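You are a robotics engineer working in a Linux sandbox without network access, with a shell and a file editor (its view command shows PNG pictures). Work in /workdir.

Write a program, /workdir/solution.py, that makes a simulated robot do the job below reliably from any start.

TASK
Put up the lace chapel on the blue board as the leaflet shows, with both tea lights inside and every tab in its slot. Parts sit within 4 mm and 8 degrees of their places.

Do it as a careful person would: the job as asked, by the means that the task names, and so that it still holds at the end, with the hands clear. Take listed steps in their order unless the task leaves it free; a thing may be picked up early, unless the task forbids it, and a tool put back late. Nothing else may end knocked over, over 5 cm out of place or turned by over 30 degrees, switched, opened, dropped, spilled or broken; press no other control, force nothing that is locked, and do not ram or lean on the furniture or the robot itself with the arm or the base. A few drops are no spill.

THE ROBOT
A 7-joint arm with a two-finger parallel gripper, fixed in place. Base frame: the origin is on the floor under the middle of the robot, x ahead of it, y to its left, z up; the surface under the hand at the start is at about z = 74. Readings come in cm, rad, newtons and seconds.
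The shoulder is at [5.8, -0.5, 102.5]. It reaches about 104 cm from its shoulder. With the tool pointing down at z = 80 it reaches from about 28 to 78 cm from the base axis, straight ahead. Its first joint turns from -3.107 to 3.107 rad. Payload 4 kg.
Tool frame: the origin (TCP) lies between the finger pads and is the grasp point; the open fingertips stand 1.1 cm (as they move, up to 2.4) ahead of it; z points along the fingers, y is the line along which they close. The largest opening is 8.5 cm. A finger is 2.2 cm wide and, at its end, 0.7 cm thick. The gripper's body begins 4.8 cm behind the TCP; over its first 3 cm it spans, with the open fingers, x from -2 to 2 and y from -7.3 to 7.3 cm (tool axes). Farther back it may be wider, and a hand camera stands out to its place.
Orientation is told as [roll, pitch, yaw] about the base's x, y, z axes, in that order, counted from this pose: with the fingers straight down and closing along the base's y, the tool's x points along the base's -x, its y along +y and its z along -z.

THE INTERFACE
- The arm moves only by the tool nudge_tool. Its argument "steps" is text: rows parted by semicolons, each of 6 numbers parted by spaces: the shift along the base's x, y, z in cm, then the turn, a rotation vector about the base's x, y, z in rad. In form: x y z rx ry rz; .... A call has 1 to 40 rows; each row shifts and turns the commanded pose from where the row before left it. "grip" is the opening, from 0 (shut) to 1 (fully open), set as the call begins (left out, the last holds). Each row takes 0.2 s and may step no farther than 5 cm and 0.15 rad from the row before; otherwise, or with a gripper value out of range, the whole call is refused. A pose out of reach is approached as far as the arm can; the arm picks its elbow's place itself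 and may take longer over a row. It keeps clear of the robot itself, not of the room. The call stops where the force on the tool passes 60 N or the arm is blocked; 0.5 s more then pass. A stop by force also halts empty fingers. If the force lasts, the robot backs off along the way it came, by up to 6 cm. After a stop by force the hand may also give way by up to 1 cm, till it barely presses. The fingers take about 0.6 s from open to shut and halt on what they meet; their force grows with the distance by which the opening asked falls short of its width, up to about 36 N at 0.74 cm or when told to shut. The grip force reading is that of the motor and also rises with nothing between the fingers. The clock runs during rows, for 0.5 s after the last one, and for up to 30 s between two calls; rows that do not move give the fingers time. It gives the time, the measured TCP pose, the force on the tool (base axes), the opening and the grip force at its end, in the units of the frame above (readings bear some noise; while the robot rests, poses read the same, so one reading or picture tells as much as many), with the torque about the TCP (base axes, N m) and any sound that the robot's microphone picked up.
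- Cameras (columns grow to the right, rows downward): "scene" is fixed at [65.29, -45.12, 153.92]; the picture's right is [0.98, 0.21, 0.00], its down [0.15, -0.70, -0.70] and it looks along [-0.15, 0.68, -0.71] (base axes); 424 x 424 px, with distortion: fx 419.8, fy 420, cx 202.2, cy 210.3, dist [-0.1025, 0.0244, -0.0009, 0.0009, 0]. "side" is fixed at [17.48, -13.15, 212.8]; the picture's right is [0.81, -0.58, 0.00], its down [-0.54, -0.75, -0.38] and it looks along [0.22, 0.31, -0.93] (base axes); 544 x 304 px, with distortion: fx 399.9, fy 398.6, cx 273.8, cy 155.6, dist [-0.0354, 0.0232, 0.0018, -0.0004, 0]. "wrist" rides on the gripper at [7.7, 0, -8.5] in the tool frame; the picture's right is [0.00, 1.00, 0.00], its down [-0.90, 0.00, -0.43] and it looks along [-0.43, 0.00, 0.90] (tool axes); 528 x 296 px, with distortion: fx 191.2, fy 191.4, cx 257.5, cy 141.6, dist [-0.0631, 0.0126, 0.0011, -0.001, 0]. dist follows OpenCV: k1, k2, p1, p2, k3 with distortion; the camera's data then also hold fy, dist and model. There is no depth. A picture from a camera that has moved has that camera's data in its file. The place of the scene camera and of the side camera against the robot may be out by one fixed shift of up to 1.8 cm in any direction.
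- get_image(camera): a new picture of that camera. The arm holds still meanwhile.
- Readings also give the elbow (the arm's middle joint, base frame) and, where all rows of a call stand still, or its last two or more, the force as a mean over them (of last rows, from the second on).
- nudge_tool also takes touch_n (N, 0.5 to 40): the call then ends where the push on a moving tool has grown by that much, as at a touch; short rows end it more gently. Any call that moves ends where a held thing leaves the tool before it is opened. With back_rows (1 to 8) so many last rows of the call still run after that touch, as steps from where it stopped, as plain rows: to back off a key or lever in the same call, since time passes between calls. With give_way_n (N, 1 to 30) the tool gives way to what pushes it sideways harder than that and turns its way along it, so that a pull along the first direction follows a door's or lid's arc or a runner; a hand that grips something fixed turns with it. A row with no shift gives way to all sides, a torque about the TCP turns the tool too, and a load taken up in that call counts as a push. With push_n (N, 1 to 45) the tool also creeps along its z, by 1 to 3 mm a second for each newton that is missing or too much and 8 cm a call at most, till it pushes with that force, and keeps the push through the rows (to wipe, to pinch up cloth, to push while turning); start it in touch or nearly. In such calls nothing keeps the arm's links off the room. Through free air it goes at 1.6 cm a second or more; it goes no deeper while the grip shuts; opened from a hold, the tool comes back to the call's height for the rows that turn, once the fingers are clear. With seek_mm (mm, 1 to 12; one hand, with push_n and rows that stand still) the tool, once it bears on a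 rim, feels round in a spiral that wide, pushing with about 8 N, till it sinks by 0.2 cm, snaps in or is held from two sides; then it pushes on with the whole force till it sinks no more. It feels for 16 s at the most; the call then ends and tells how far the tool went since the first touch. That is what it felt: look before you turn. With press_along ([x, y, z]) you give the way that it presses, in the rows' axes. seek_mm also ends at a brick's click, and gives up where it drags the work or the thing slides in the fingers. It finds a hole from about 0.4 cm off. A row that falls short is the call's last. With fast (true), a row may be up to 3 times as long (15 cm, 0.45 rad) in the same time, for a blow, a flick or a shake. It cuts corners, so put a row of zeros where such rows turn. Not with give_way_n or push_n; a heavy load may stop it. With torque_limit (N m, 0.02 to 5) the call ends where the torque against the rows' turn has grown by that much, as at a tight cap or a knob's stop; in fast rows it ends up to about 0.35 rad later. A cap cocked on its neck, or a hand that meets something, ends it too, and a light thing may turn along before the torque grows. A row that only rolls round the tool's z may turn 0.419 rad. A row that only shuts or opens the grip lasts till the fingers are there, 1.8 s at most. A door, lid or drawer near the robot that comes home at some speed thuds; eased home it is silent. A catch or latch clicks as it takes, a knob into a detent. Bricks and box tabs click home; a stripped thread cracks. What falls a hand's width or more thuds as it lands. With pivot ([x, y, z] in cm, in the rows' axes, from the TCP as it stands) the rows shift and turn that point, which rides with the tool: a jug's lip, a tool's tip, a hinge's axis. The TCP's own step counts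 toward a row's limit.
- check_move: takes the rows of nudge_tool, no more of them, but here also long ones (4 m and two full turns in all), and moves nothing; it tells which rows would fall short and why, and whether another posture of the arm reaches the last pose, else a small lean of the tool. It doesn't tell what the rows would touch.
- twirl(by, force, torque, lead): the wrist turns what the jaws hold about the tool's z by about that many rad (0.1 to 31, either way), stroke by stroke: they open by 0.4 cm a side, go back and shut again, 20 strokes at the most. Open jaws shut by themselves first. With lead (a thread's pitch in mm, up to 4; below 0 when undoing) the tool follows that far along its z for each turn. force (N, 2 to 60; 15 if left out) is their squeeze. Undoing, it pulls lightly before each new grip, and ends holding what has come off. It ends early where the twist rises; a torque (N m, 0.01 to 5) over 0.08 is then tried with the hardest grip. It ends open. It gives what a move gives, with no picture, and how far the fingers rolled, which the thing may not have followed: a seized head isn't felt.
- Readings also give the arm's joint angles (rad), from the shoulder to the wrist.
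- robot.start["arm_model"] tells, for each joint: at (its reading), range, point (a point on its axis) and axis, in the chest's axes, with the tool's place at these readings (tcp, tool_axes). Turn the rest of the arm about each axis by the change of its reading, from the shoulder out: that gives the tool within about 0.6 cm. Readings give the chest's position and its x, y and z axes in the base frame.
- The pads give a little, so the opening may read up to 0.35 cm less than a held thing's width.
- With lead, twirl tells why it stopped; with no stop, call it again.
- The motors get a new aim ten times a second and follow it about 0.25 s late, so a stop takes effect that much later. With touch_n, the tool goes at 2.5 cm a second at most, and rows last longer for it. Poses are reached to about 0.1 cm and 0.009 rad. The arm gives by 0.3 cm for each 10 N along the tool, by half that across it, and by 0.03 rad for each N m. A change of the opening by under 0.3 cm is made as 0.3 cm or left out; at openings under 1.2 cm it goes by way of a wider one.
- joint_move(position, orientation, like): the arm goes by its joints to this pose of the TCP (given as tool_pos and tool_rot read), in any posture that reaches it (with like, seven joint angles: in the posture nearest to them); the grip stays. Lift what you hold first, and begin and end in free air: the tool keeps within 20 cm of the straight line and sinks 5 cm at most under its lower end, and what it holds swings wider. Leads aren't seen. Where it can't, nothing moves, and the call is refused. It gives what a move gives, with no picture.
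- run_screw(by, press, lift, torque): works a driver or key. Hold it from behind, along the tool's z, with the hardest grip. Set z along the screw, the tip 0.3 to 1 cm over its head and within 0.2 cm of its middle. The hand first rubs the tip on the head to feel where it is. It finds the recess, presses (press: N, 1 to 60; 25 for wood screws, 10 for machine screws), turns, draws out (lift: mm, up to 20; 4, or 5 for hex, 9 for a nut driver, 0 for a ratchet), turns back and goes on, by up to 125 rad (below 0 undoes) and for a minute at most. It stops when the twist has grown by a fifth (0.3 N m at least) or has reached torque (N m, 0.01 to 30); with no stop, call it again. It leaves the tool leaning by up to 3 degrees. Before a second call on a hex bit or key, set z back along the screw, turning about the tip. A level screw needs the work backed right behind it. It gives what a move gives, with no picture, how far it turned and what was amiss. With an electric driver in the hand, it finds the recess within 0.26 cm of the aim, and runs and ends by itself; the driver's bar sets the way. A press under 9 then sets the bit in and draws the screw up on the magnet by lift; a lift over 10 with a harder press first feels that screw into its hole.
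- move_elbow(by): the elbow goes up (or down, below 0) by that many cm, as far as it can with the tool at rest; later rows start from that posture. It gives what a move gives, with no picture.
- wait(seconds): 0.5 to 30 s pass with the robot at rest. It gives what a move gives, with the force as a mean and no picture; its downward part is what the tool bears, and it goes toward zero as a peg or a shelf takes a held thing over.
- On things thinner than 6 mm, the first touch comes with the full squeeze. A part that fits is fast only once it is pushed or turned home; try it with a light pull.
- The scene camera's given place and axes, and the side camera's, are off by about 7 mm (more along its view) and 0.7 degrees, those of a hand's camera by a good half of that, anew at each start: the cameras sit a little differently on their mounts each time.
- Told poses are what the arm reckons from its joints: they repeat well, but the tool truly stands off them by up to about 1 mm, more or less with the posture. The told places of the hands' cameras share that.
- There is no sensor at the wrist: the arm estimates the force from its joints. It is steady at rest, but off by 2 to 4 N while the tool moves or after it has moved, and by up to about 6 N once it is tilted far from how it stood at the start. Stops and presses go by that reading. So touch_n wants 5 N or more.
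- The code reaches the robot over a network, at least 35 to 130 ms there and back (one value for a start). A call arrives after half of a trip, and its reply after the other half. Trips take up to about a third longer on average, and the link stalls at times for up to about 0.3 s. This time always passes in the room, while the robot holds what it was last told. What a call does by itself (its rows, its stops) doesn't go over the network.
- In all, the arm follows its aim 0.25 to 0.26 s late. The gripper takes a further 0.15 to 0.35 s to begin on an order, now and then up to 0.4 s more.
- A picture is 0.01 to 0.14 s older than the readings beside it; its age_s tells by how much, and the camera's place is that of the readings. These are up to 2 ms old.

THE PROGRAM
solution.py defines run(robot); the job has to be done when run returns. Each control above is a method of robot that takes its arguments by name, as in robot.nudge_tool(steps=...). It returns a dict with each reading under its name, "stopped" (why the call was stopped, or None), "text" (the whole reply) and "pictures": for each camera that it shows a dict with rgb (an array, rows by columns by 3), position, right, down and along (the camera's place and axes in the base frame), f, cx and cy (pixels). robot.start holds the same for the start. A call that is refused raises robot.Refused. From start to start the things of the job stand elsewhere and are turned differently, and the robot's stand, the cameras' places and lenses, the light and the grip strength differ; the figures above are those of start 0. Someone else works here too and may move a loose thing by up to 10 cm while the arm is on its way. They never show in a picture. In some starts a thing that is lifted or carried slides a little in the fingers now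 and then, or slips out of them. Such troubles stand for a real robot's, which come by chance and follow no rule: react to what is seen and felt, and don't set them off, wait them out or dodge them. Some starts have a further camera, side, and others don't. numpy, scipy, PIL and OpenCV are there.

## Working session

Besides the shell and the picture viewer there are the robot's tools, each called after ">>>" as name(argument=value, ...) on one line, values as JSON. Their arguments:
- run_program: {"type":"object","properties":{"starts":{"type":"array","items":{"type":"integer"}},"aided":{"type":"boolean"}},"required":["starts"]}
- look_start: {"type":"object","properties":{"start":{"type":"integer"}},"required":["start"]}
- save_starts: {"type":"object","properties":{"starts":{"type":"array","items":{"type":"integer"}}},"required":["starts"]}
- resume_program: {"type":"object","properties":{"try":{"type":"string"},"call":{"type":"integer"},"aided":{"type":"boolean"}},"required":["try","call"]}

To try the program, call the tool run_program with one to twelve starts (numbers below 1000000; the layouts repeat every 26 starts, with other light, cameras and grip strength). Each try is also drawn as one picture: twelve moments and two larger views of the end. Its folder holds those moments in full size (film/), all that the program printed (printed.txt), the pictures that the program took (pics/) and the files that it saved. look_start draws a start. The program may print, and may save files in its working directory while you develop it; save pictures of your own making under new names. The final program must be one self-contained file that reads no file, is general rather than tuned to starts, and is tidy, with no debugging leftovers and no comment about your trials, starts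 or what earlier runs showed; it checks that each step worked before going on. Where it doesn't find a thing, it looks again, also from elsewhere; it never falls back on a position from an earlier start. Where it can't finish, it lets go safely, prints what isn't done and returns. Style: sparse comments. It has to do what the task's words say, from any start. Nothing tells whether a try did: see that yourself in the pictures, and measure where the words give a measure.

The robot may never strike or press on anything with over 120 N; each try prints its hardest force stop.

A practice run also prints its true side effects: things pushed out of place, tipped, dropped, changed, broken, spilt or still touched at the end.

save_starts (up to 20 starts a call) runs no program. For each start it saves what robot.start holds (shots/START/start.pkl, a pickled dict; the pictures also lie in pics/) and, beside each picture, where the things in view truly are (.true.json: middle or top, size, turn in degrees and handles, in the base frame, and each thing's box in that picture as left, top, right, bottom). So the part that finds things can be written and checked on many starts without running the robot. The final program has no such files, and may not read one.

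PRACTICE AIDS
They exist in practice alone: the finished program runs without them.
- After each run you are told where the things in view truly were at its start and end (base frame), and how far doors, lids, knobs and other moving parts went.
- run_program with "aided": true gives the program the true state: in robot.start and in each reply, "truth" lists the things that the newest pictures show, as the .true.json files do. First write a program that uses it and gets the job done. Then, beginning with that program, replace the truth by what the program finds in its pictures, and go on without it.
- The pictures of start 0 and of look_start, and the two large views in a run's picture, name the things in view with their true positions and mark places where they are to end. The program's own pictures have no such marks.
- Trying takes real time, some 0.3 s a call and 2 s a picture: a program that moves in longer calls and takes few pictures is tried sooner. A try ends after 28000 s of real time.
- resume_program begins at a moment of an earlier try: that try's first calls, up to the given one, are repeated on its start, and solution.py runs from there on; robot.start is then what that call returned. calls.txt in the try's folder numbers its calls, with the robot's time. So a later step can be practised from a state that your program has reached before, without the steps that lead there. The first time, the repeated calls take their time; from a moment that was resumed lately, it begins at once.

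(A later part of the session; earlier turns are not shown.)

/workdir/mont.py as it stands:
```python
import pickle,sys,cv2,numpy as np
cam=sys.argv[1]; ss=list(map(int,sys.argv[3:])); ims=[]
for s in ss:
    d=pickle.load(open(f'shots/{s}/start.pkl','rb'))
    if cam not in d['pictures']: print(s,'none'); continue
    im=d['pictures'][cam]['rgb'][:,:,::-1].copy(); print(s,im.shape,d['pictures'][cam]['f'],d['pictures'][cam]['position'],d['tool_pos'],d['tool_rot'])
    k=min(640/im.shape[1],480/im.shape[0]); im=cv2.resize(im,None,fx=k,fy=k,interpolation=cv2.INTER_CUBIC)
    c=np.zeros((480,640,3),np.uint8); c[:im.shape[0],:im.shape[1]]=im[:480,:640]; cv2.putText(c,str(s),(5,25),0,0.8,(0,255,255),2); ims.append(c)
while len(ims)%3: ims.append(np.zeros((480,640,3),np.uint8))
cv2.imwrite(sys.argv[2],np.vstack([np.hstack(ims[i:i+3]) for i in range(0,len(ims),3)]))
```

View /workdir/v/a.png

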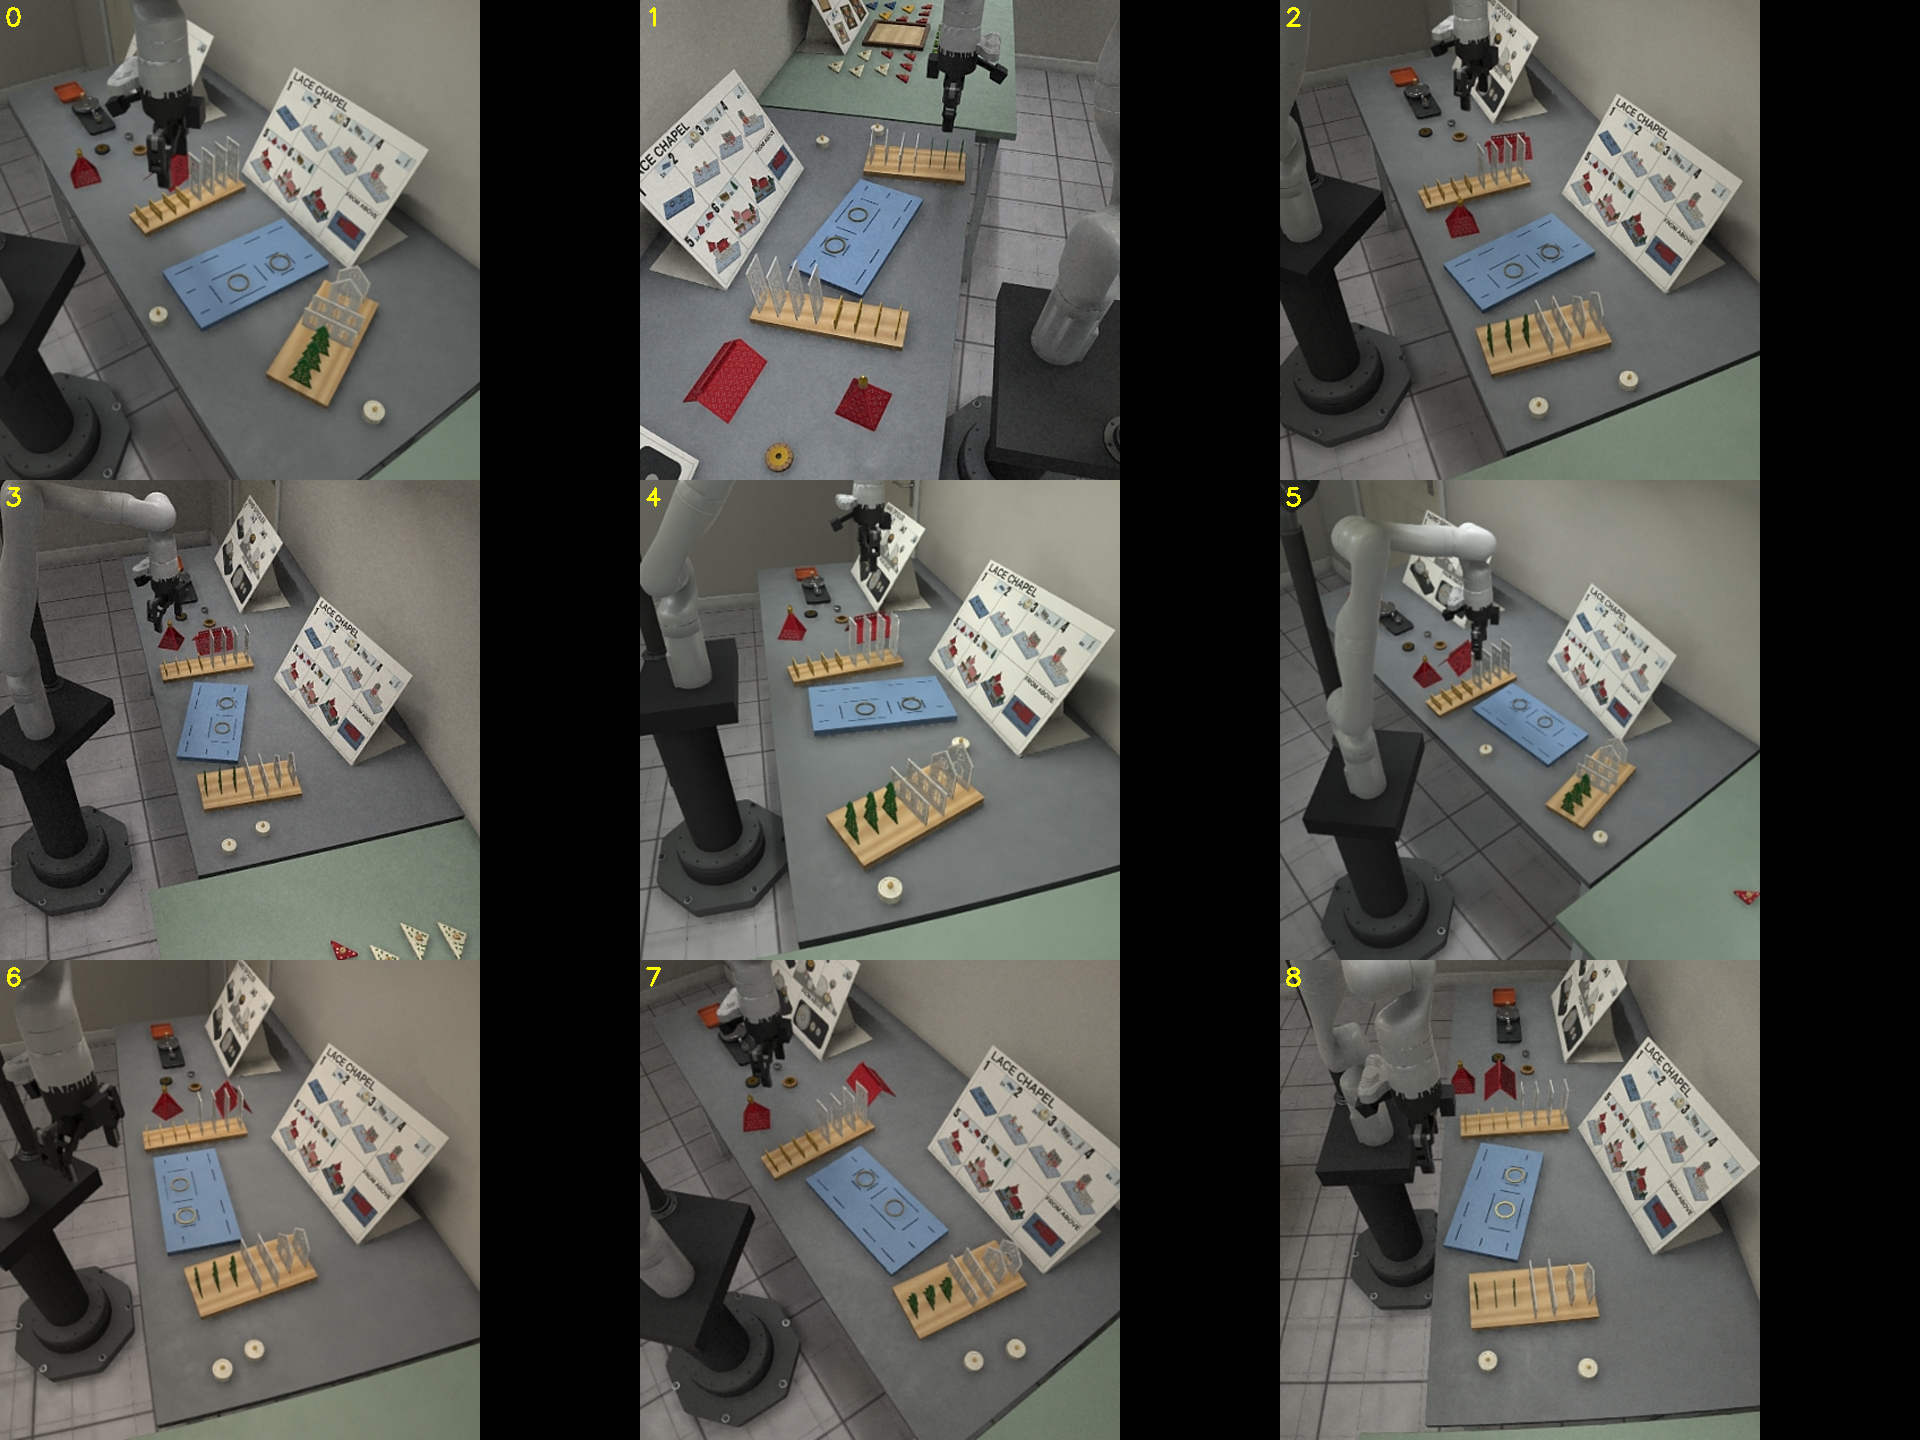

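View /workdir/v/b.png

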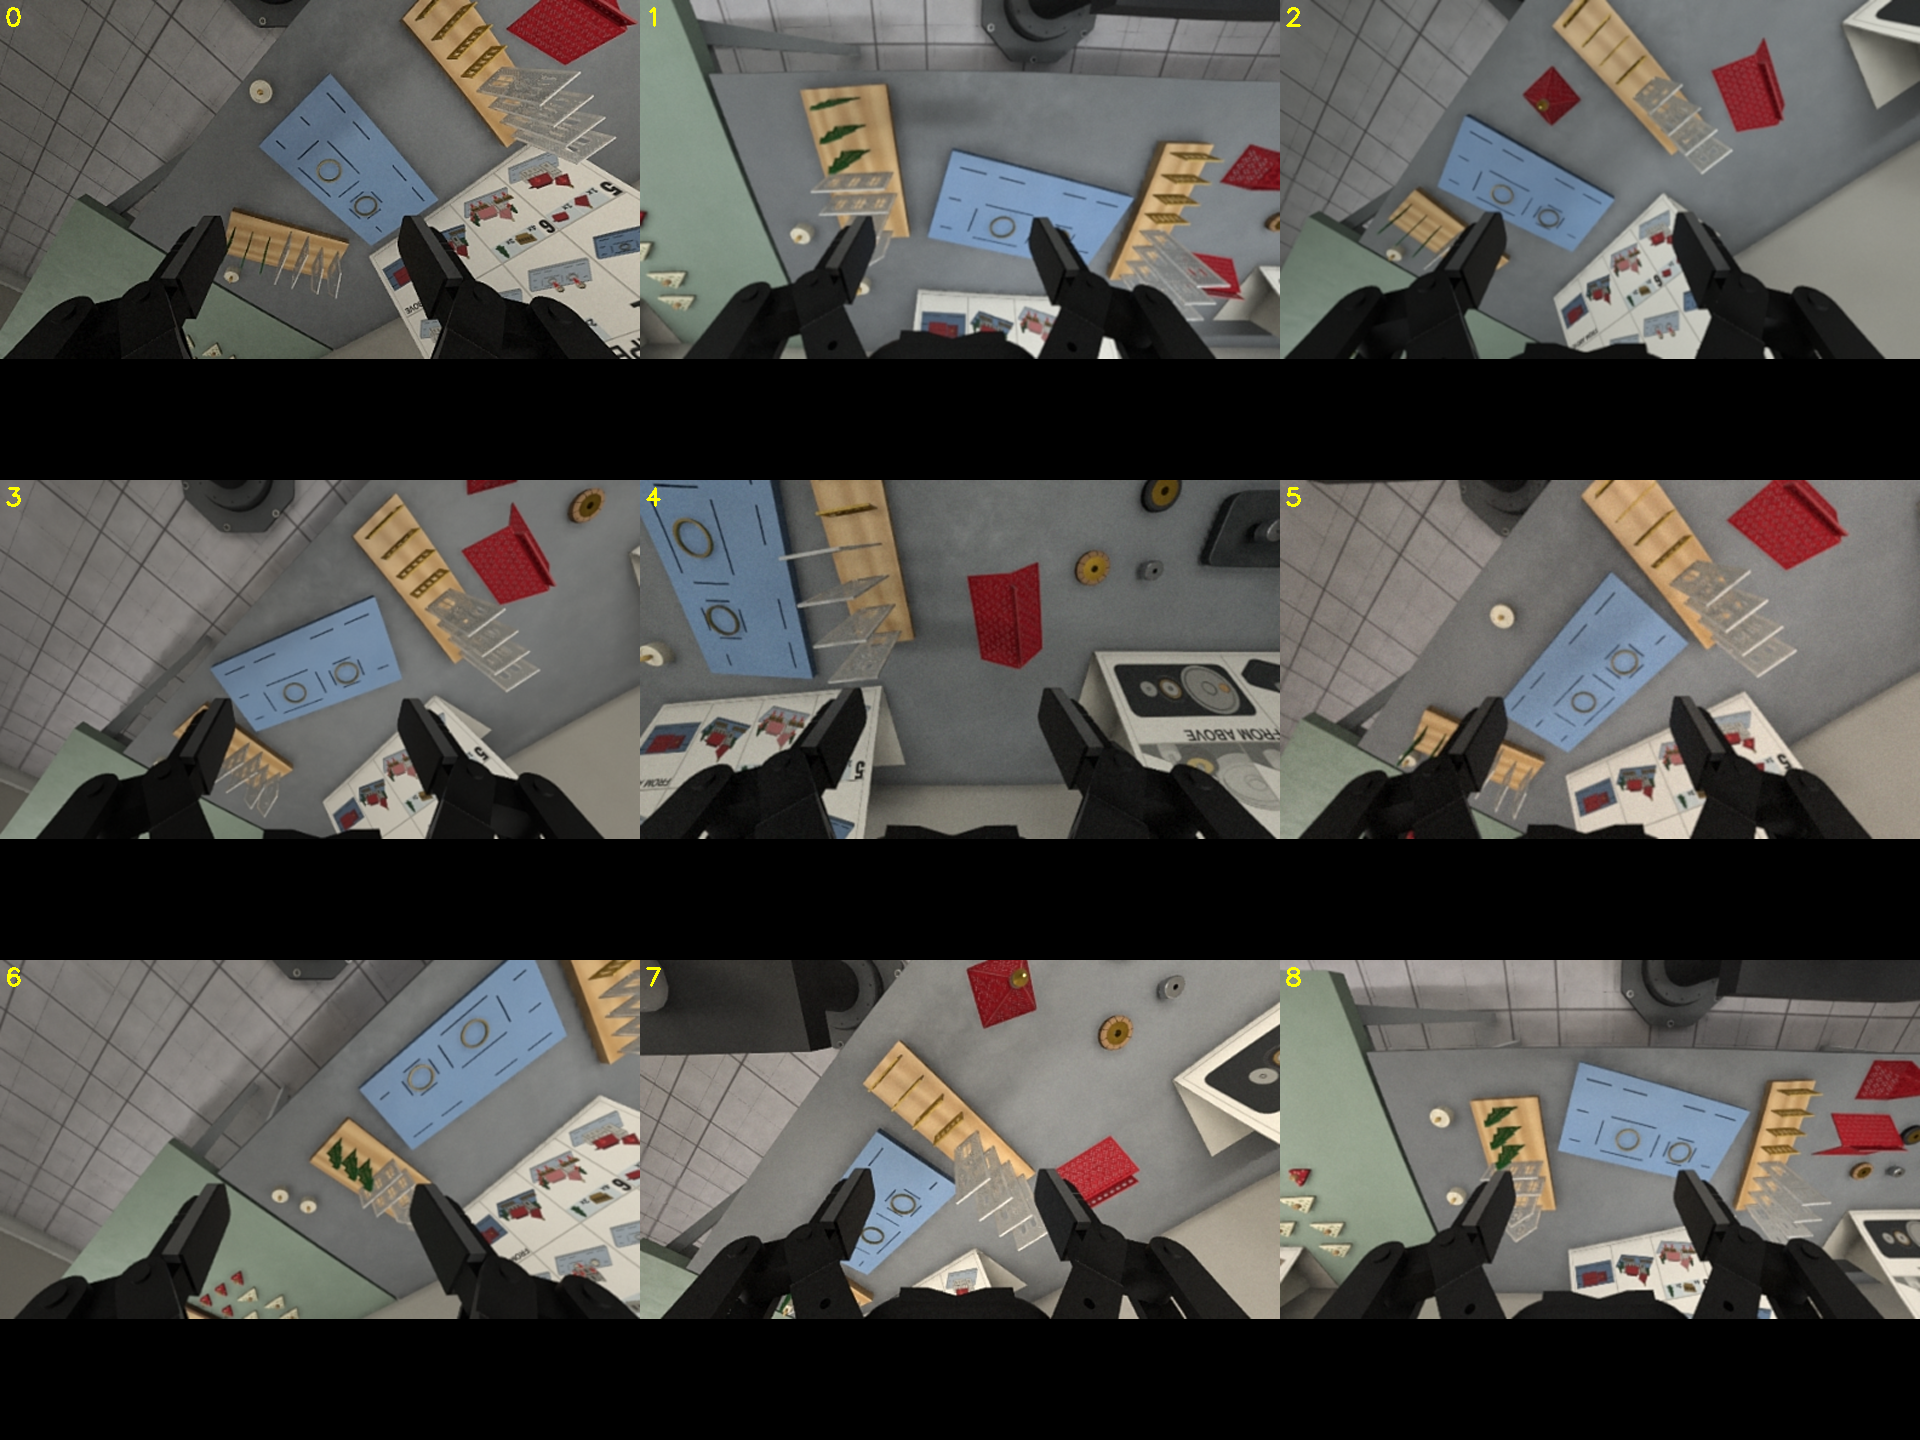

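```bash
cd /workdir; sed -i 's/640/W/g; s/480/H/g; s/^cam=/W,H,N=(480,480,4) if sys.argv[1]=="scene" else (640,360,3)\ncam=/; s/%3/%N/; s/i+3/i+N/; s/len(ims),3)/len(ims),N)/' mont.py; python3 mont.py scene v/a.png 9 10 11 12 13 14 15 16 17 18 19 20 21 22 23 24;python3 mont.py side v/b.png 0 1 2 3 4 5 6 7 8 9 10 11; python3 - <<'E'
import json,numpy as np
for s in range(26):
    seen={}
    for c in ['scene','wrist','side']:
        d=json.load(open(f'shots/{s}/pics/000_{c}.true.json'))
        for t in d['things']:
            seen[(t['name'],tuple(t['centre']))]=t
    r=lambda n:[ (round(float(np.hypot(t['centre'][0]-6,t['centre'][1]))),round(float(np.degrees(np.arctan2(t['centre'][1],t['centre'][0]-6)))),t['yaw']) for t in seen.values() if n in t['name']]
    print(s,r('board'),min(r('fence')),max(r('tall')),min(r('fir')),max(r('gable')), set(tuple(t['size']) for t in seen.values()).__len__())
E
```

```text
9 (424, 424, 3) 531.6 [  7.38 -96.1  178.1 ] [42.37, 10.64, 104.35] [0.0, -0.002, 0.0]
10 (424, 424, 3) 521.9 [  -0.27 -108.13  180.55] [45.02, -6.08, 107.25] [0.002, 0.0, 0.002]
11 (424, 424, 3) 419.2 [ 66.61 -34.96 164.67] [35.59, 27.51, 101.11] [0.0, 0.0, 0.0]
12 (424, 424, 3) 370.0 [ 80.84 -37.71 158.89] [44.61, 11.06, 106.63] [0.0, 0.0, 0.0]
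13 (424, 424, 3) 531.6 [ 11.97  70.29 182.68] [48.7, -17.27, 104.37] [-0.002, -0.002, 0.002]
14 (424, 424, 3) 531.6 [ -2.99 -81.05 192.75] [44.65, -11.12, 105.86] [0.0, 0.0, 0.002]
15 (424, 424, 3) 435.7 [  3.79 -67.35 158.28] [45.79, -4.18, 103.21] [0.0, 0.0, 0.0]
16 (424, 424, 3) 386.4 [ 20.85 -94.81 138.36] [44.99, 9.62, 106.12] [0.0, -0.002, 0.002]
17 (424, 424, 3) 433.2 [-20.01  55.11 144.2 ] [44.54, 11.46, 103.83] [0.0, 0.0, 0.0]
18 (424, 424, 3) 379.8 [ 53.27 -31.93 145.83] [25.74, 38.18, 103.61] [0.0, -0.002, 0.004]
19 (424, 424, 3) 364.5 [ 58.79 -27.93 165.24] [36.59, 34.96, 102.58] [0.002, 0.0, -0.002]
20 (424, 424, 3) 371.7 [-24.22  37.23 143.25] [54.3, 1.62, 98.71] [0.0, 0.0, 0.0]
21 (424, 424, 3) 531.6 [106.74 -70.88 157.17] [38.31, 25.42, 107.98] [0.0, 0.0, 0.0]
22 (424, 424, 3) 380.9 [  1.28 -68.53 152.42] [49.2, 6.34, 106.96] [0.002, 0.002, 0.002]
23 (424, 424, 3) 373.0 [ 48.51 -39.85 142.62] [13.78, 35.07, 108.9] [0.002, 0.0, 0.001]
24 (424, 424, 3) 531.6 [-18.28 -96.92 153.26] [46.36, -28.35, 104.46] [0.0, 0.0, 0.002]
0 (304, 544, 3) 399.9 [ 17.48 -13.15 212.8 ] [43.65, 14.52, 106.39] [0.0, 0.002, 0.0]
1 (304, 544, 3) 357.6 [ 57.27 -10.64 183.11] [32.07, -33.51, 99.34] [0.0, 0.0, 0.002]
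2 (304, 544, 3) 272.4 [ 55.56 -16.64 179.51] [44.63, 23.85, 107.82] [0.0, 0.0, 0.0]
3 (304, 544, 3) 399.9 [ 20.9    4.3  213.42] [34.81, 29.74, 104.78] [0.0, 0.0, 0.0]
4 (304, 544, 3) 281.5 [ 28.53 -55.5  179.55] [53.88, 7.06, 98.45] [0.0, -0.002, 0.002]
5 (304, 544, 3) 339.9 [ 19.82  15.48 178.51] [33.8, 28.88, 101.66] [0.0, 0.002, -0.002]
6 (304, 544, 3) 359.4 [ 40.     9.39 180.43] [47.05, 0.39, 108.48] [0.0, 0.0, 0.0]
7 (304, 544, 3) 318.4 [ 48.41  45.94 181.87] [20.41, 41.74, 99.13] [0.0, 0.0, 0.0]
8 (304, 544, 3) 358.9 [ 61.73 -20.77 183.5 ] [28.44, -35.17, 105.45] [0.0, -0.002, 0.002]
9 (304, 544, 3) 312.7 [ 16.13 -29.75 172.29] [42.37, 10.64, 104.35] [0.0, -0.002, 0.0]
10 (304, 544, 3) 366.0 [ 17.3  -38.94 180.26] [45.02, -6.08, 107.25] [0.002, 0.0, 0.002]
11 (304, 544, 3) 343.3 [ 37.42  14.63 184.19] [35.59, 27.51, 101.11] [0.0, 0.0, 0.0]
0 [(54, 24, -136.0)] (38, 54, -41.0) (65, 52, -41.0) (64, -2, -20.0) (74, 15, -20.0) 6
1 [(47, -26, -105.0)] (30, 7, -90.0) (56, 4, -90.0) (53, -65, -87.0) (65, -46, -87.0) 6
2 [(56, 11, -123.0)] (33, 42, -45.0) (59, 43, -45.0) (62, -15, -50.0) (77, -1, -50.0) 6
3 [(52, 34, -65.0)] (43, 65, -45.0) (69, 57, -45.0) (56, 5, -48.0) (75, 15, -48.0) 6
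4 [(49, -27, 177.0)] (27, -13, -83.0) (53, -3, -83.0) (66, -63, -70.0) (72, -45, -70.0) 6
5 [(50, 34, -40.0)] (34, 68, -47.0) (60, 57, -47.0) (54, -5, -33.0) (68, 12, -33.0) 6
6 [(47, 33, 134.0)] (40, 66, -45.0) (66, 58, -45.0) (56, 5, -38.0) (73, 18, -38.0) 6
7 [(48, 34, -40.0)] (35, 69, -45.0) (61, 59, -45.0) (52, 3, -53.0) (72, 13, -53.0) 6
8 [(41, -36, -105.0)] (25, 1, -87.0) (52, 2, -87.0) (58, -61, -87.0) (71, -44, -87.0) 6
9 [(44, -33, 176.0)] (33, -12, -83.0) (59, -3, -83.0) (59, -62, -102.0) (75, -48, -102.0) 6
10 [(49, -34, -156.0)] (25, -17, -88.0) (51, -7, -88.0) (67, -60, -86.0) (80, -45, -86.0) 6
11 [(61, 20, 52.0)] (42, 41, -53.0) (68, 40, -53.0) (60, -3, -47.0) (78, 9, -47.0) 6
12 [(56, 21, -47.0)] (38, 46, -47.0) (64, 45, -47.0) (59, -11, -50.0) (76, 2, -50.0) 6
13 [(42, -14, -172.0)] (31, 17, -91.0) (57, 9, -91.0) (42, -46, -92.0) (60, -31, -92.0) 6
14 [(55, -40, 5.0)] (28, -14, -116.0) (54, -20, -116.0) (62, -60, -96.0) (78, -46, -96.0) 6
15 [(48, -28, -14.0)] (28, 2, -94.0) (55, -1, -94.0) (50, -57, -94.0) (67, -41, -94.0) 6
16 [(43, -20, 161.0)] (26, 9, -90.0) (53, 4, -90.0) (57, -53, -110.0) (77, -44, -110.0) 6
17 [(57, 35, -45.0)] (41, 62, -42.0) (68, 57, -42.0) (60, 2, -37.0) (76, 15, -37.0) 6
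18 [(56, 33, -40.0)] (45, 60, -44.0) (71, 55, -44.0) (64, 3, -37.0) (81, 16, -37.0) 6
19 [(61, 30, -23.0)] (39, 57, -44.0) (65, 52, -44.0) (59, -1, -49.0) (77, 10, -49.0) 6
20 [(51, 30, 43.0)] (35, 52, -40.0) (62, 51, -40.0) (50, -6, -52.0) (69, 7, -52.0) 6
21 [(53, 23, -120.0)] (39, 57, -53.0) (65, 49, -53.0) (56, -10, -35.0) (69, 7, -35.0) 6
22 [(44, -20, -80.0)] (27, 19, -90.0) (53, 10, -90.0) (52, -55, -92.0) (68, -40, -92.0) 6
23 [(53, 43, -154.0)] (42, 71, -45.0) (67, 61, -45.0) (51, 8, -44.0) (70, 19, -44.0) 6
24 [(41, -14, -6.0)] (24, 25, -95.0) (50, 10, -95.0) (51, -45, -98.0) (71, -34, -98.0) 6
25 [(59, 23, -125.0)] (42, 46, -45.0) (68, 45, -45.0) (62, -6, -44.0) (78, 8, -44.0) 6
```

View /workdir/v/a.png

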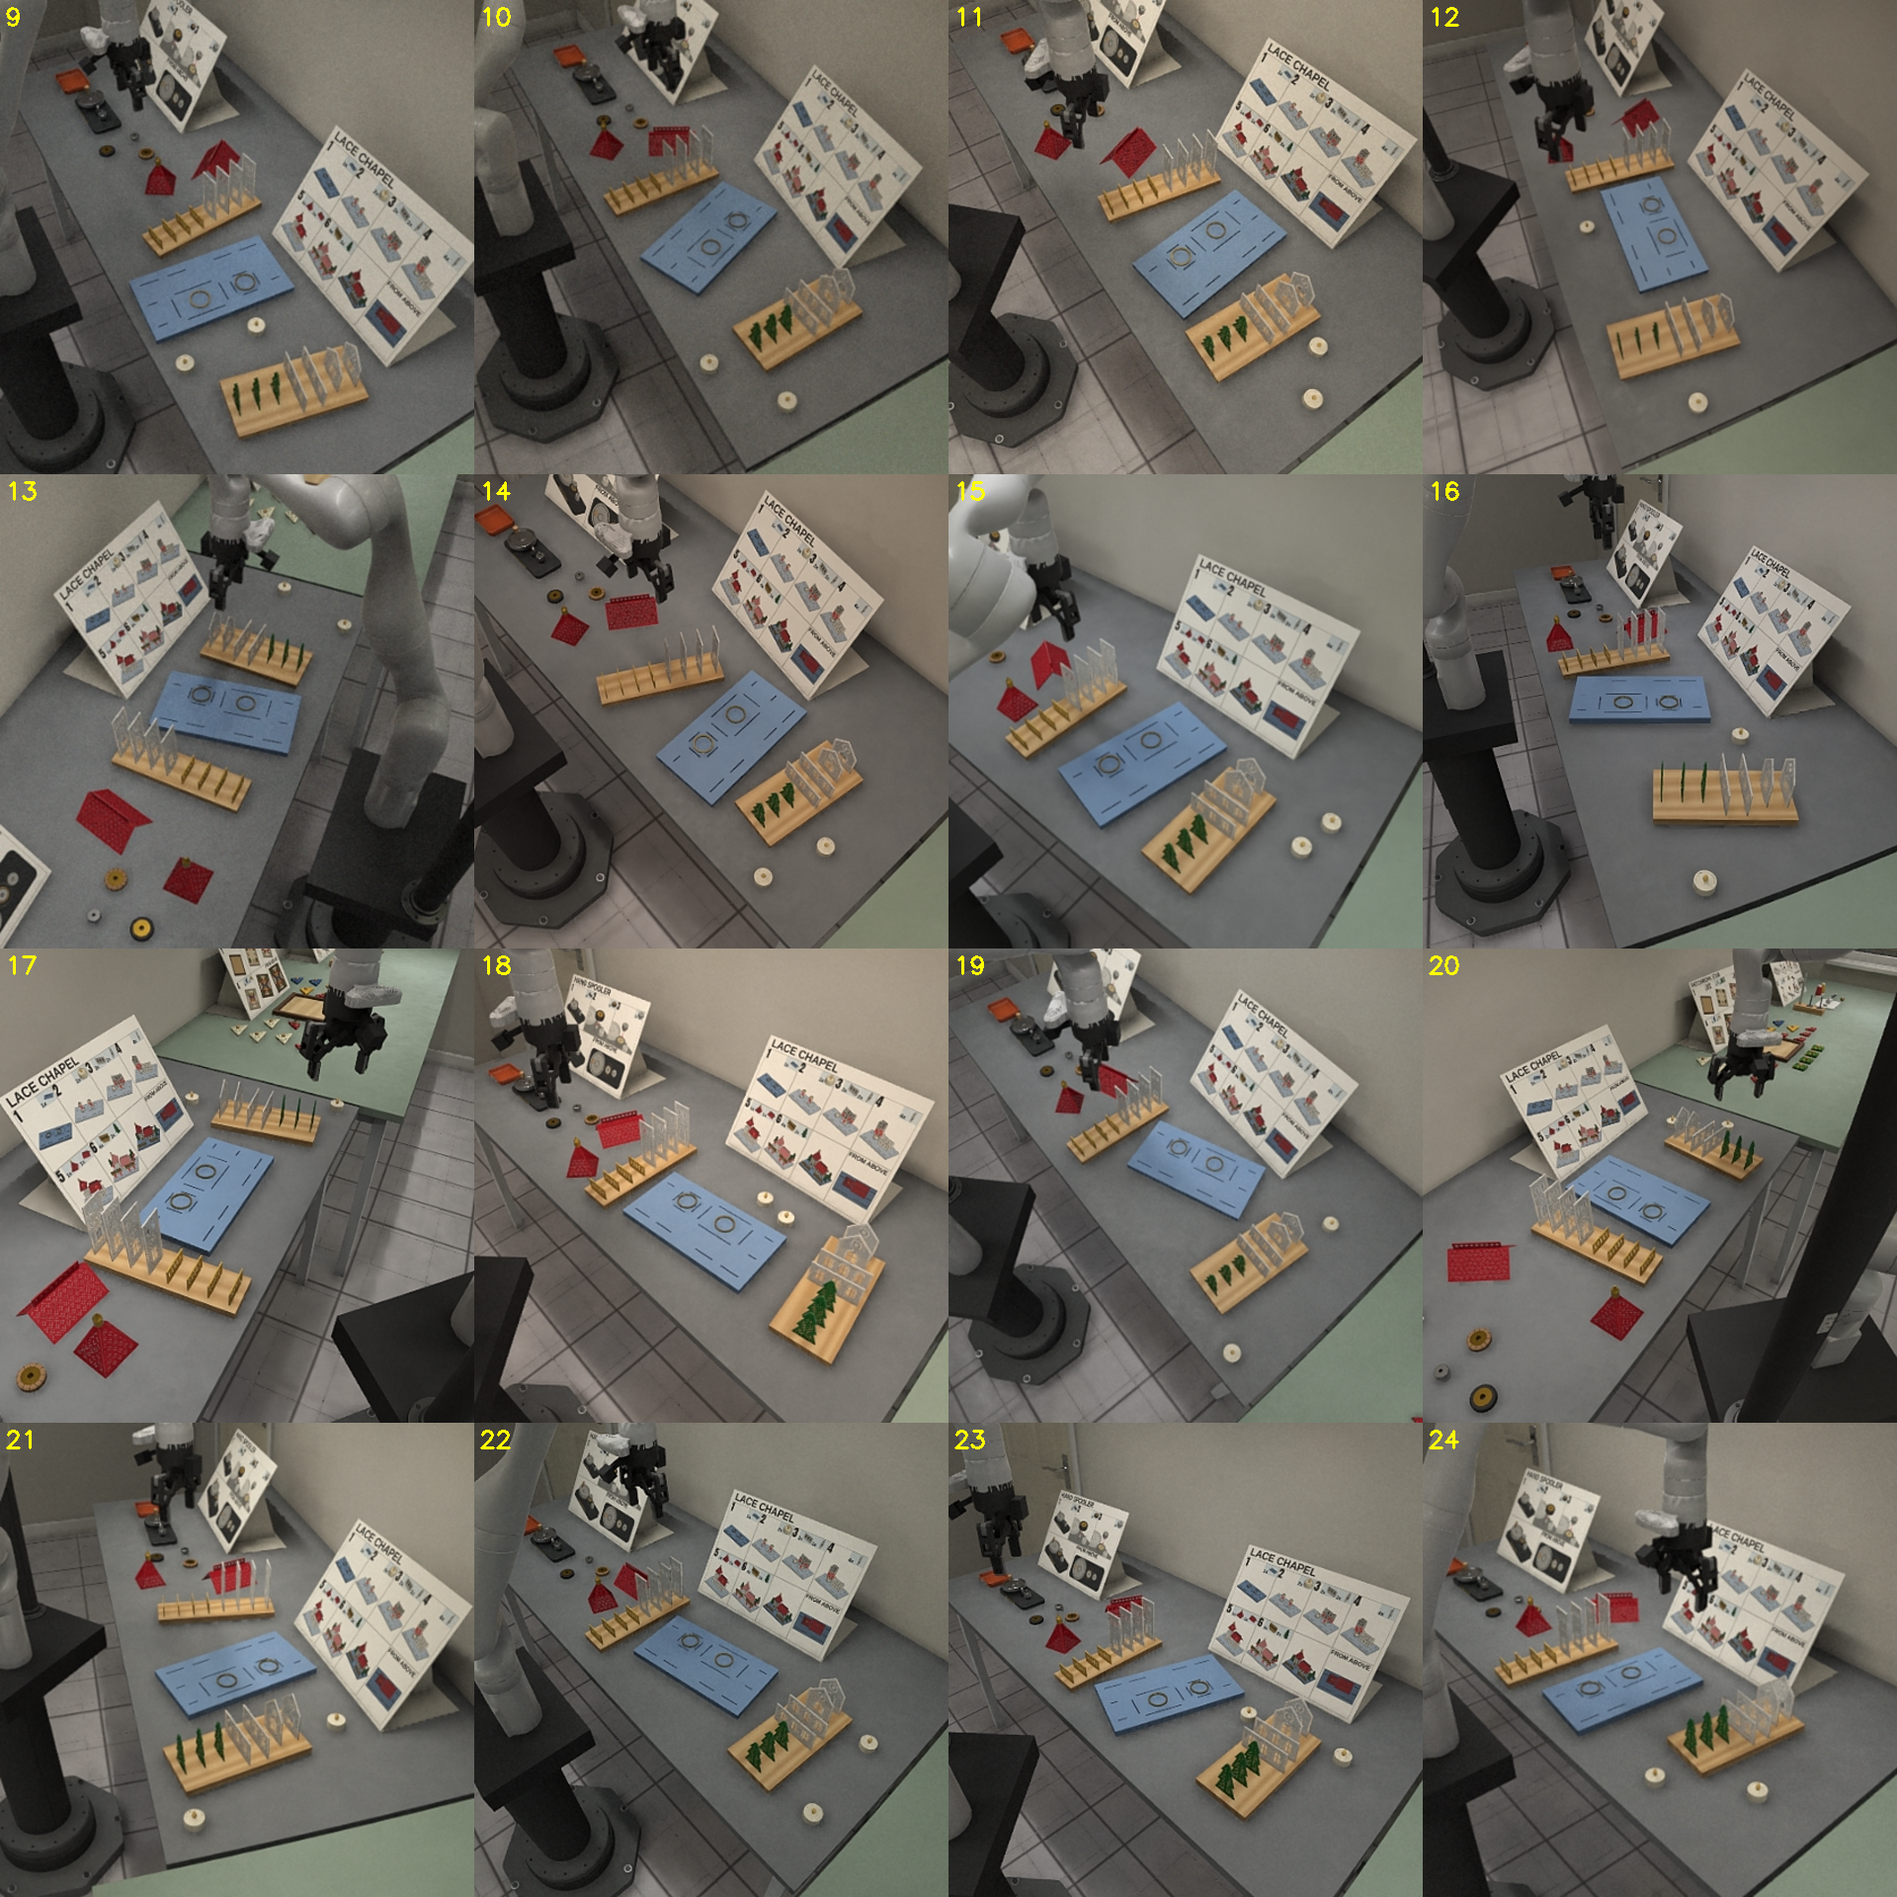

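```bash
cd /workdir; cat > dev.py <<'E'
import pickle,json,cv2,numpy as np,glob,os
def start(s): return pickle.load(open(f'/workdir/shots/{s}/start.pkl','rb'))
def truth(s):
    seen={}
    for c in ['scene','wrist','side']:
        try: d=json.load(open(f'/workdir/shots/{s}/pics/000_{c}.true.json'))
        except Exception: continue
        for t in d['things']: seen[(t['name'],tuple(t['centre']))]=t
    return list(seen.values())
def K(p): return np.array([[p['f'],0,p['cx']],[0,p.get('fy',p['f']),p['cy']],[0,0,1.]])
def Rc(p): return np.array([p['right'],p['down'],p['along']],float).T
def ray(p,uv):
    n=cv2.undistortPoints(np.array(uv,float).reshape(-1,1,2),K(p),np.array(p['dist'],float)).reshape(-1,2)
    d=np.c_[n,np.ones(len(n))]@Rc(p).T
    return d/np.linalg.norm(d,axis=1)[:,None]
def onz(p,uv,z):
    d=ray(p,uv); o=np.array(p['position'],float); return o+d*((z-o[2])/d[:,2])[:,None]
def tri(obs):
    A=np.zeros((3,3));b=np.zeros(3)
    for p,uv in obs:
        d=ray(p,uv)[0];M=np.eye(3)-np.outer(d,d);A+=M;b+=M@np.array(p['position'],float)
    return np.linalg.solve(A,b)
def loadpic(path):
    p=json.load(open(path.replace('.png','.json'))); p['rgb']=cv2.imread(path)[:,:,::-1].copy(); return p
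def sheet(ims,n,out,k=1,labels=None):
    ims=[cv2.resize(np.ascontiguousarray(i),None,fx=k,fy=k,interpolation=cv2.INTER_CUBIC) for i in ims]
    ims=[np.dstack([i]*3) if i.ndim==2 else i for i in ims]
    h=max(i.shape[0] for i in ims);w=max(i.shape[1] for i in ims)
    S=np.zeros((h*((len(ims)+n-1)//n),w*n,3),np.uint8)
    for j,i in enumerate(ims):
        i=np.clip(i,0,255).astype(np.uint8).copy()
        if labels: cv2.putText(i,str(labels[j]),(4,18),0,0.6,(255,255,0),2)
        S[j//n*h:j//n*h+i.shape[0],j%n*w:j%n*w+i.shape[1]]=i
    cv2.imwrite(out,S[:,:,::-1])
E
python3 -c "
from dev import *
d=start(22)
sheet([d['pictures']['scene']['rgb'],d['pictures']['side']['rgb']],2,'v/a.png',2)
"
```

```text
(no output)
```

View /workdir/v/a.png

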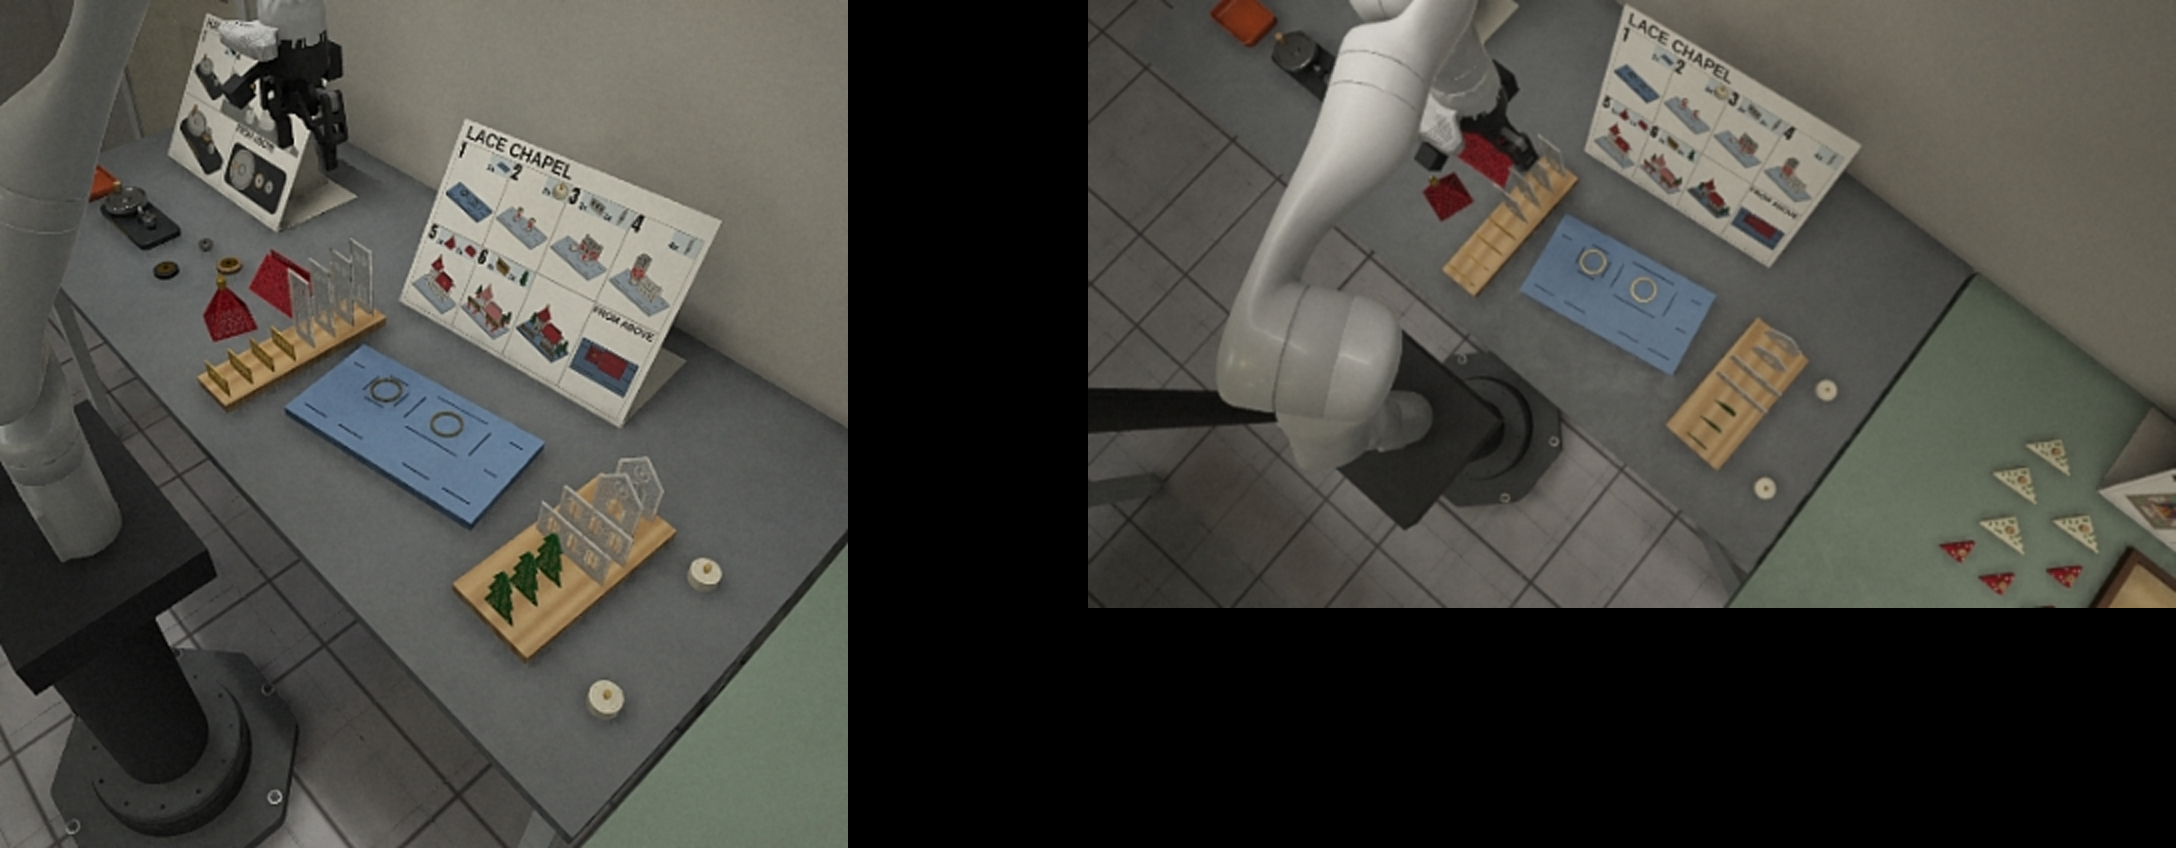

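```bash
cd /workdir; python3 -c "
from dev import *
np.set_printoptions(precision=1,suppress=True)
d=start(22);a=d['pictures']['scene'];b=d['pictures']['side']
for n,u,v in [('TL',(466,119),(1625,4)),('TR',(721,220),(1861,146)),('BL',(400,301),(1584,151)),('BR',(622,426),(1769,266)),('knob',(222,283),(1430,178)),('tea1',(705,570),(1827,388)),('tea2',(606,695),(1765,488))]:
    print(n,tri([(a,np.array(u)/2),(b,(np.array(v)-[1088,0])/2)]), onz(a,np.array(u)/2,74))
print(onz(a,np.array([[270,250],[308,270]])/2,79))
for t in truth(22): print(t)
print(d['text'])
"
```

```text
TL [ 79.8   8.4 102.5] [[125.7  51.5  74. ]]
TR [ 83.9 -32.4 102.6] [[132.9 -12.4  74. ]]
BL [65.4  7.1 76.6] [[68.3  9.  74. ]]
BR [ 70.  -33.9  76.5] [[ 73.1 -33.5  74. ]]
knob [42.4 22.5 83. ] [[48.5 33.4 74. ]]
tea1 [ 58.5 -55.3  77. ] [[ 61.5 -55.3  74. ]]
tea2 [ 37.8 -57.2  77.3] [[ 40.  -57.2  74. ]]
[[56.7 29.6 79. ]
 [58.1 20.4 79. ]]
{'name': 'blue slotted board', 'centre': [47.7, -15.0, 75.1], 'size': [32.0, 17.0, 2.2], 'yaw': -80.0, 'tilt': 0, 'foot_top_z': [74.0, 76.2], 'box': [215, 107, 314, 188]}
{'name': 'lace fence', 'centre': [31.9, 9.0, 76.8], 'size': [5.8, 0.2, 4.2], 'yaw': -90.0, 'tilt': 0, 'foot_top_z': [74.6, 78.9]}
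{'name': 'lace fence', 'centre': [35.7, 9.0, 76.8], 'size': [5.8, 0.2, 4.2], 'yaw': -90.0, 'tilt': 0, 'foot_top_z': [74.6, 78.9]}
{'name': 'lace fence', 'centre': [39.5, 9.0, 76.8], 'size': [5.8, 0.2, 4.2], 'yaw': -90.0, 'tilt': 0, 'foot_top_z': [74.6, 78.9]}
{'name': 'lace fence', 'centre': [43.3, 9.0, 76.8], 'size': [5.8, 0.2, 4.2], 'yaw': -90.0, 'tilt': 0, 'foot_top_z': [74.6, 78.9], 'box': [200, 108, 214, 120]}
{'name': 'tall lace wall', 'centre': [47.2, 9.0, 81.1], 'size': [5.0, 0.2, 13.0], 'yaw': -90.0, 'tilt': 1, 'foot_top_z': [74.7, 87.6], 'box': [202, 92, 220, 112]}
{'name': 'tall lace wall', 'centre': [51.0, 9.0, 81.1], 'size': [5.0, 0.2, 13.0], 'yaw': -90.0, 'tilt': 1, 'foot_top_z': [74.7, 87.6], 'box': [210, 84, 226, 104]}
{'name': 'tall lace wall', 'centre': [54.8, 9.0, 81.1], 'size': [5.0, 0.2, 13.0], 'yaw': -90.0, 'tilt': 1, 'foot_top_z': [74.7, 87.6], 'box': [221, 80, 233, 97]}
{'name': 'tall lace wall', 'centre': [58.6, 9.0, 81.1], 'size': [5.0, 0.2, 13.0], 'yaw': -90.0, 'tilt': 1, 'foot_top_z': [74.7, 87.6], 'box': [225, 67, 240, 89]}
{'name': 'lace fir', 'centre': [35.9, -42.9, 79.2], 'size': [4.6, 0.2, 9.2], 'yaw': -92.0, 'tilt': 0, 'foot_top_z': [74.6, 83.8]}
{'name': 'lace fir', 'centre': [39.7, -43.0, 79.2], 'size': [4.6, 0.2, 9.2], 'yaw': -92.0, 'tilt': 0, 'foot_top_z': [74.6, 83.8], 'box': [306, 208, 317, 217]}
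{'name': 'lace fir', 'centre': [43.5, -43.1, 79.2], 'size': [4.6, 0.2, 9.2], 'yaw': -92.0, 'tilt': 0, 'foot_top_z': [74.6, 83.8], 'box': [313, 200, 324, 209]}
{'name': 'long lace wall', 'centre': [47.3, -43.3, 77.9], 'size': [10.4, 0.2, 6.6], 'yaw': -92.0, 'tilt': 0, 'foot_top_z': [74.6, 81.2], 'box': [314, 185, 340, 206]}
{'name': 'long lace wall', 'centre': [51.1, -43.4, 77.9], 'size': [10.4, 0.2, 6.6], 'yaw': -92.0, 'tilt': 0, 'foot_top_z': [74.6, 81.2], 'box': [321, 177, 347, 198]}
{'name': 'lace gable', 'centre': [54.9, -43.5, 79.9], 'size': [6.6, 0.2, 10.4], 'yaw': -92.0, 'tilt': 0, 'foot_top_z': [74.6, 85.1], 'box': [331, 172, 350, 186]}
{'name': 'lace gable', 'centre': [58.7, -43.7, 79.9], 'size': [6.6, 0.2, 10.4], 'yaw': -92.0, 'tilt': 0, 'foot_top_z': [74.6, 85.1], 'box': [338, 164, 357, 179]}
time_s: 0.0
tool_pos: [49.2, 6.34, 106.96]
tool_rot: [0.002, 0.002, 0.002]
force: [0.0, 0.0, 0.0]
moment: [0.0, 0.0, 0.0]
grip_width: 8.53
finger_force: 0.1
joint angles: [-0.51, 0.496, -1.073, 1.391, 0.431, 1.506, 2.606]
elbow: [22.59, -10.29, 139.8]
chest position: [0.0, 0.01, 102.49]
chest axes: [[1.0, 0.0004, 0.0], [-0.0004, 1.0, 0.0], [0.0, 0.0, 1.0]]
```

```bash
cd /workdir; cat > xlib.py <<'E'
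import numpy as np, cv2, pickle
from scipy.spatial.transform import Rotation as Rot
np.set_printoptions(precision=3,suppress=True,linewidth=200)
R0=np.diag([-1.,1,-1])
def Rz(a): return Rot.from_rotvec([0,0,a]).as_matrix()
def Ry(a): return Rot.from_rotvec([0,a,0]).as_matrix()
def Rx(a): return Rot.from_rotvec([a,0,0]).as_matrix()
CAM=np.array([7.7,0,-8.5])
class X:
    def __init__(s,robot):
        s.r=robot; s.last=robot.start; s.pics=[]
    @property
    def p(s): return np.array(s.last['tool_pos'],float)
    @property
    def R(s): return Rot.from_euler('xyz',s.last['tool_rot']).as_matrix()@R0
    def rows(s,p,R,step=4.5,turn=0.14):
        d=np.array(p,float)-s.p; w=Rot.from_matrix(R@s.R.T).as_rotvec()
        n=max(1,int(np.ceil(max(np.linalg.norm(d)/step,np.linalg.norm(w)/turn))))
        return [np.r_[d,w]/n]*n
    def send(s,rows,**k):
        s.last=s.r.nudge_tool(steps='; '.join(' '.join('%.5f'%v for v in r) for r in rows),**k)
        return s.last
    def go(s,p,R=None,step=4.5,still=0,tag='',**k):
        R=s.R if R is None else R
        s.send(s.rows(p,R,step)+[np.zeros(6)]*still,**k)
        l=s.last
        print(tag,'t',l['time_s'],'p',s.p,'err',s.p-p,Rot.from_matrix(s.R@R.T).as_rotvec(),'F',l['force'],'M',l['moment'],'w',l['grip_width'],l['finger_force'],l['stopped'],l.get('sound',''))
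        return l
    def pic(s,cam='wrist',tag=''):
        r=s.r.get_image(camera=cam); p=dict(r['pictures'][cam]); p['tag']=tag; p['cam']=cam
        for k in ('tool_pos','tool_rot','grip_width','joint angles'): p[k]=r.get(k,s.last.get(k))
        p['truth']=r.get('truth')
        s.pics.append(p); return r
    def save(s): pickle.dump(s.pics,open('pics.pkl','wb'))
E
cat > body.py <<'E'
def run(robot):
    x=X(robot)
    print(robot.start.get('truth'))
    TL,TR,BL,BR=map(np.array,([79.8,8.4,102.5],[83.9,-32.4,102.6],[65.4,7.1,76.6],[70,-33.9,76.5]))
    n=np.cross(BR-BL,TL-BL); n/=np.linalg.norm(n); print(n)
    yaw=np.arctan2(-n[1],-n[0])
    def view(u,v,dist):
        c=BL+(BR-BL)*u+(TL-BL)*v
        R=Rz(yaw)@Ry(-(np.arccos(n[2])-0.443))@R0
        return c+n*dist-R@CAM,R
    x.go([49,-5,108])
    print(x.last['text'], x.last.keys())
    x.go(*view(.5,.5,27)); r=x.pic(); print(r.keys(), r['text'])
    for v,us in ((.72,(.125,.375,.625,.875)),(.3,(.875,.625,.375,.125))):
        for u in us:
            x.go(*view(u,v,16 if (u>.2 or v>.5) else 20)); x.pic()
    x.go([45,-10,105],R0); x.pic(); x.pic('scene')
    x.save()
E
cat xlib.py body.py > solution.py
```

```text
(no output)
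```

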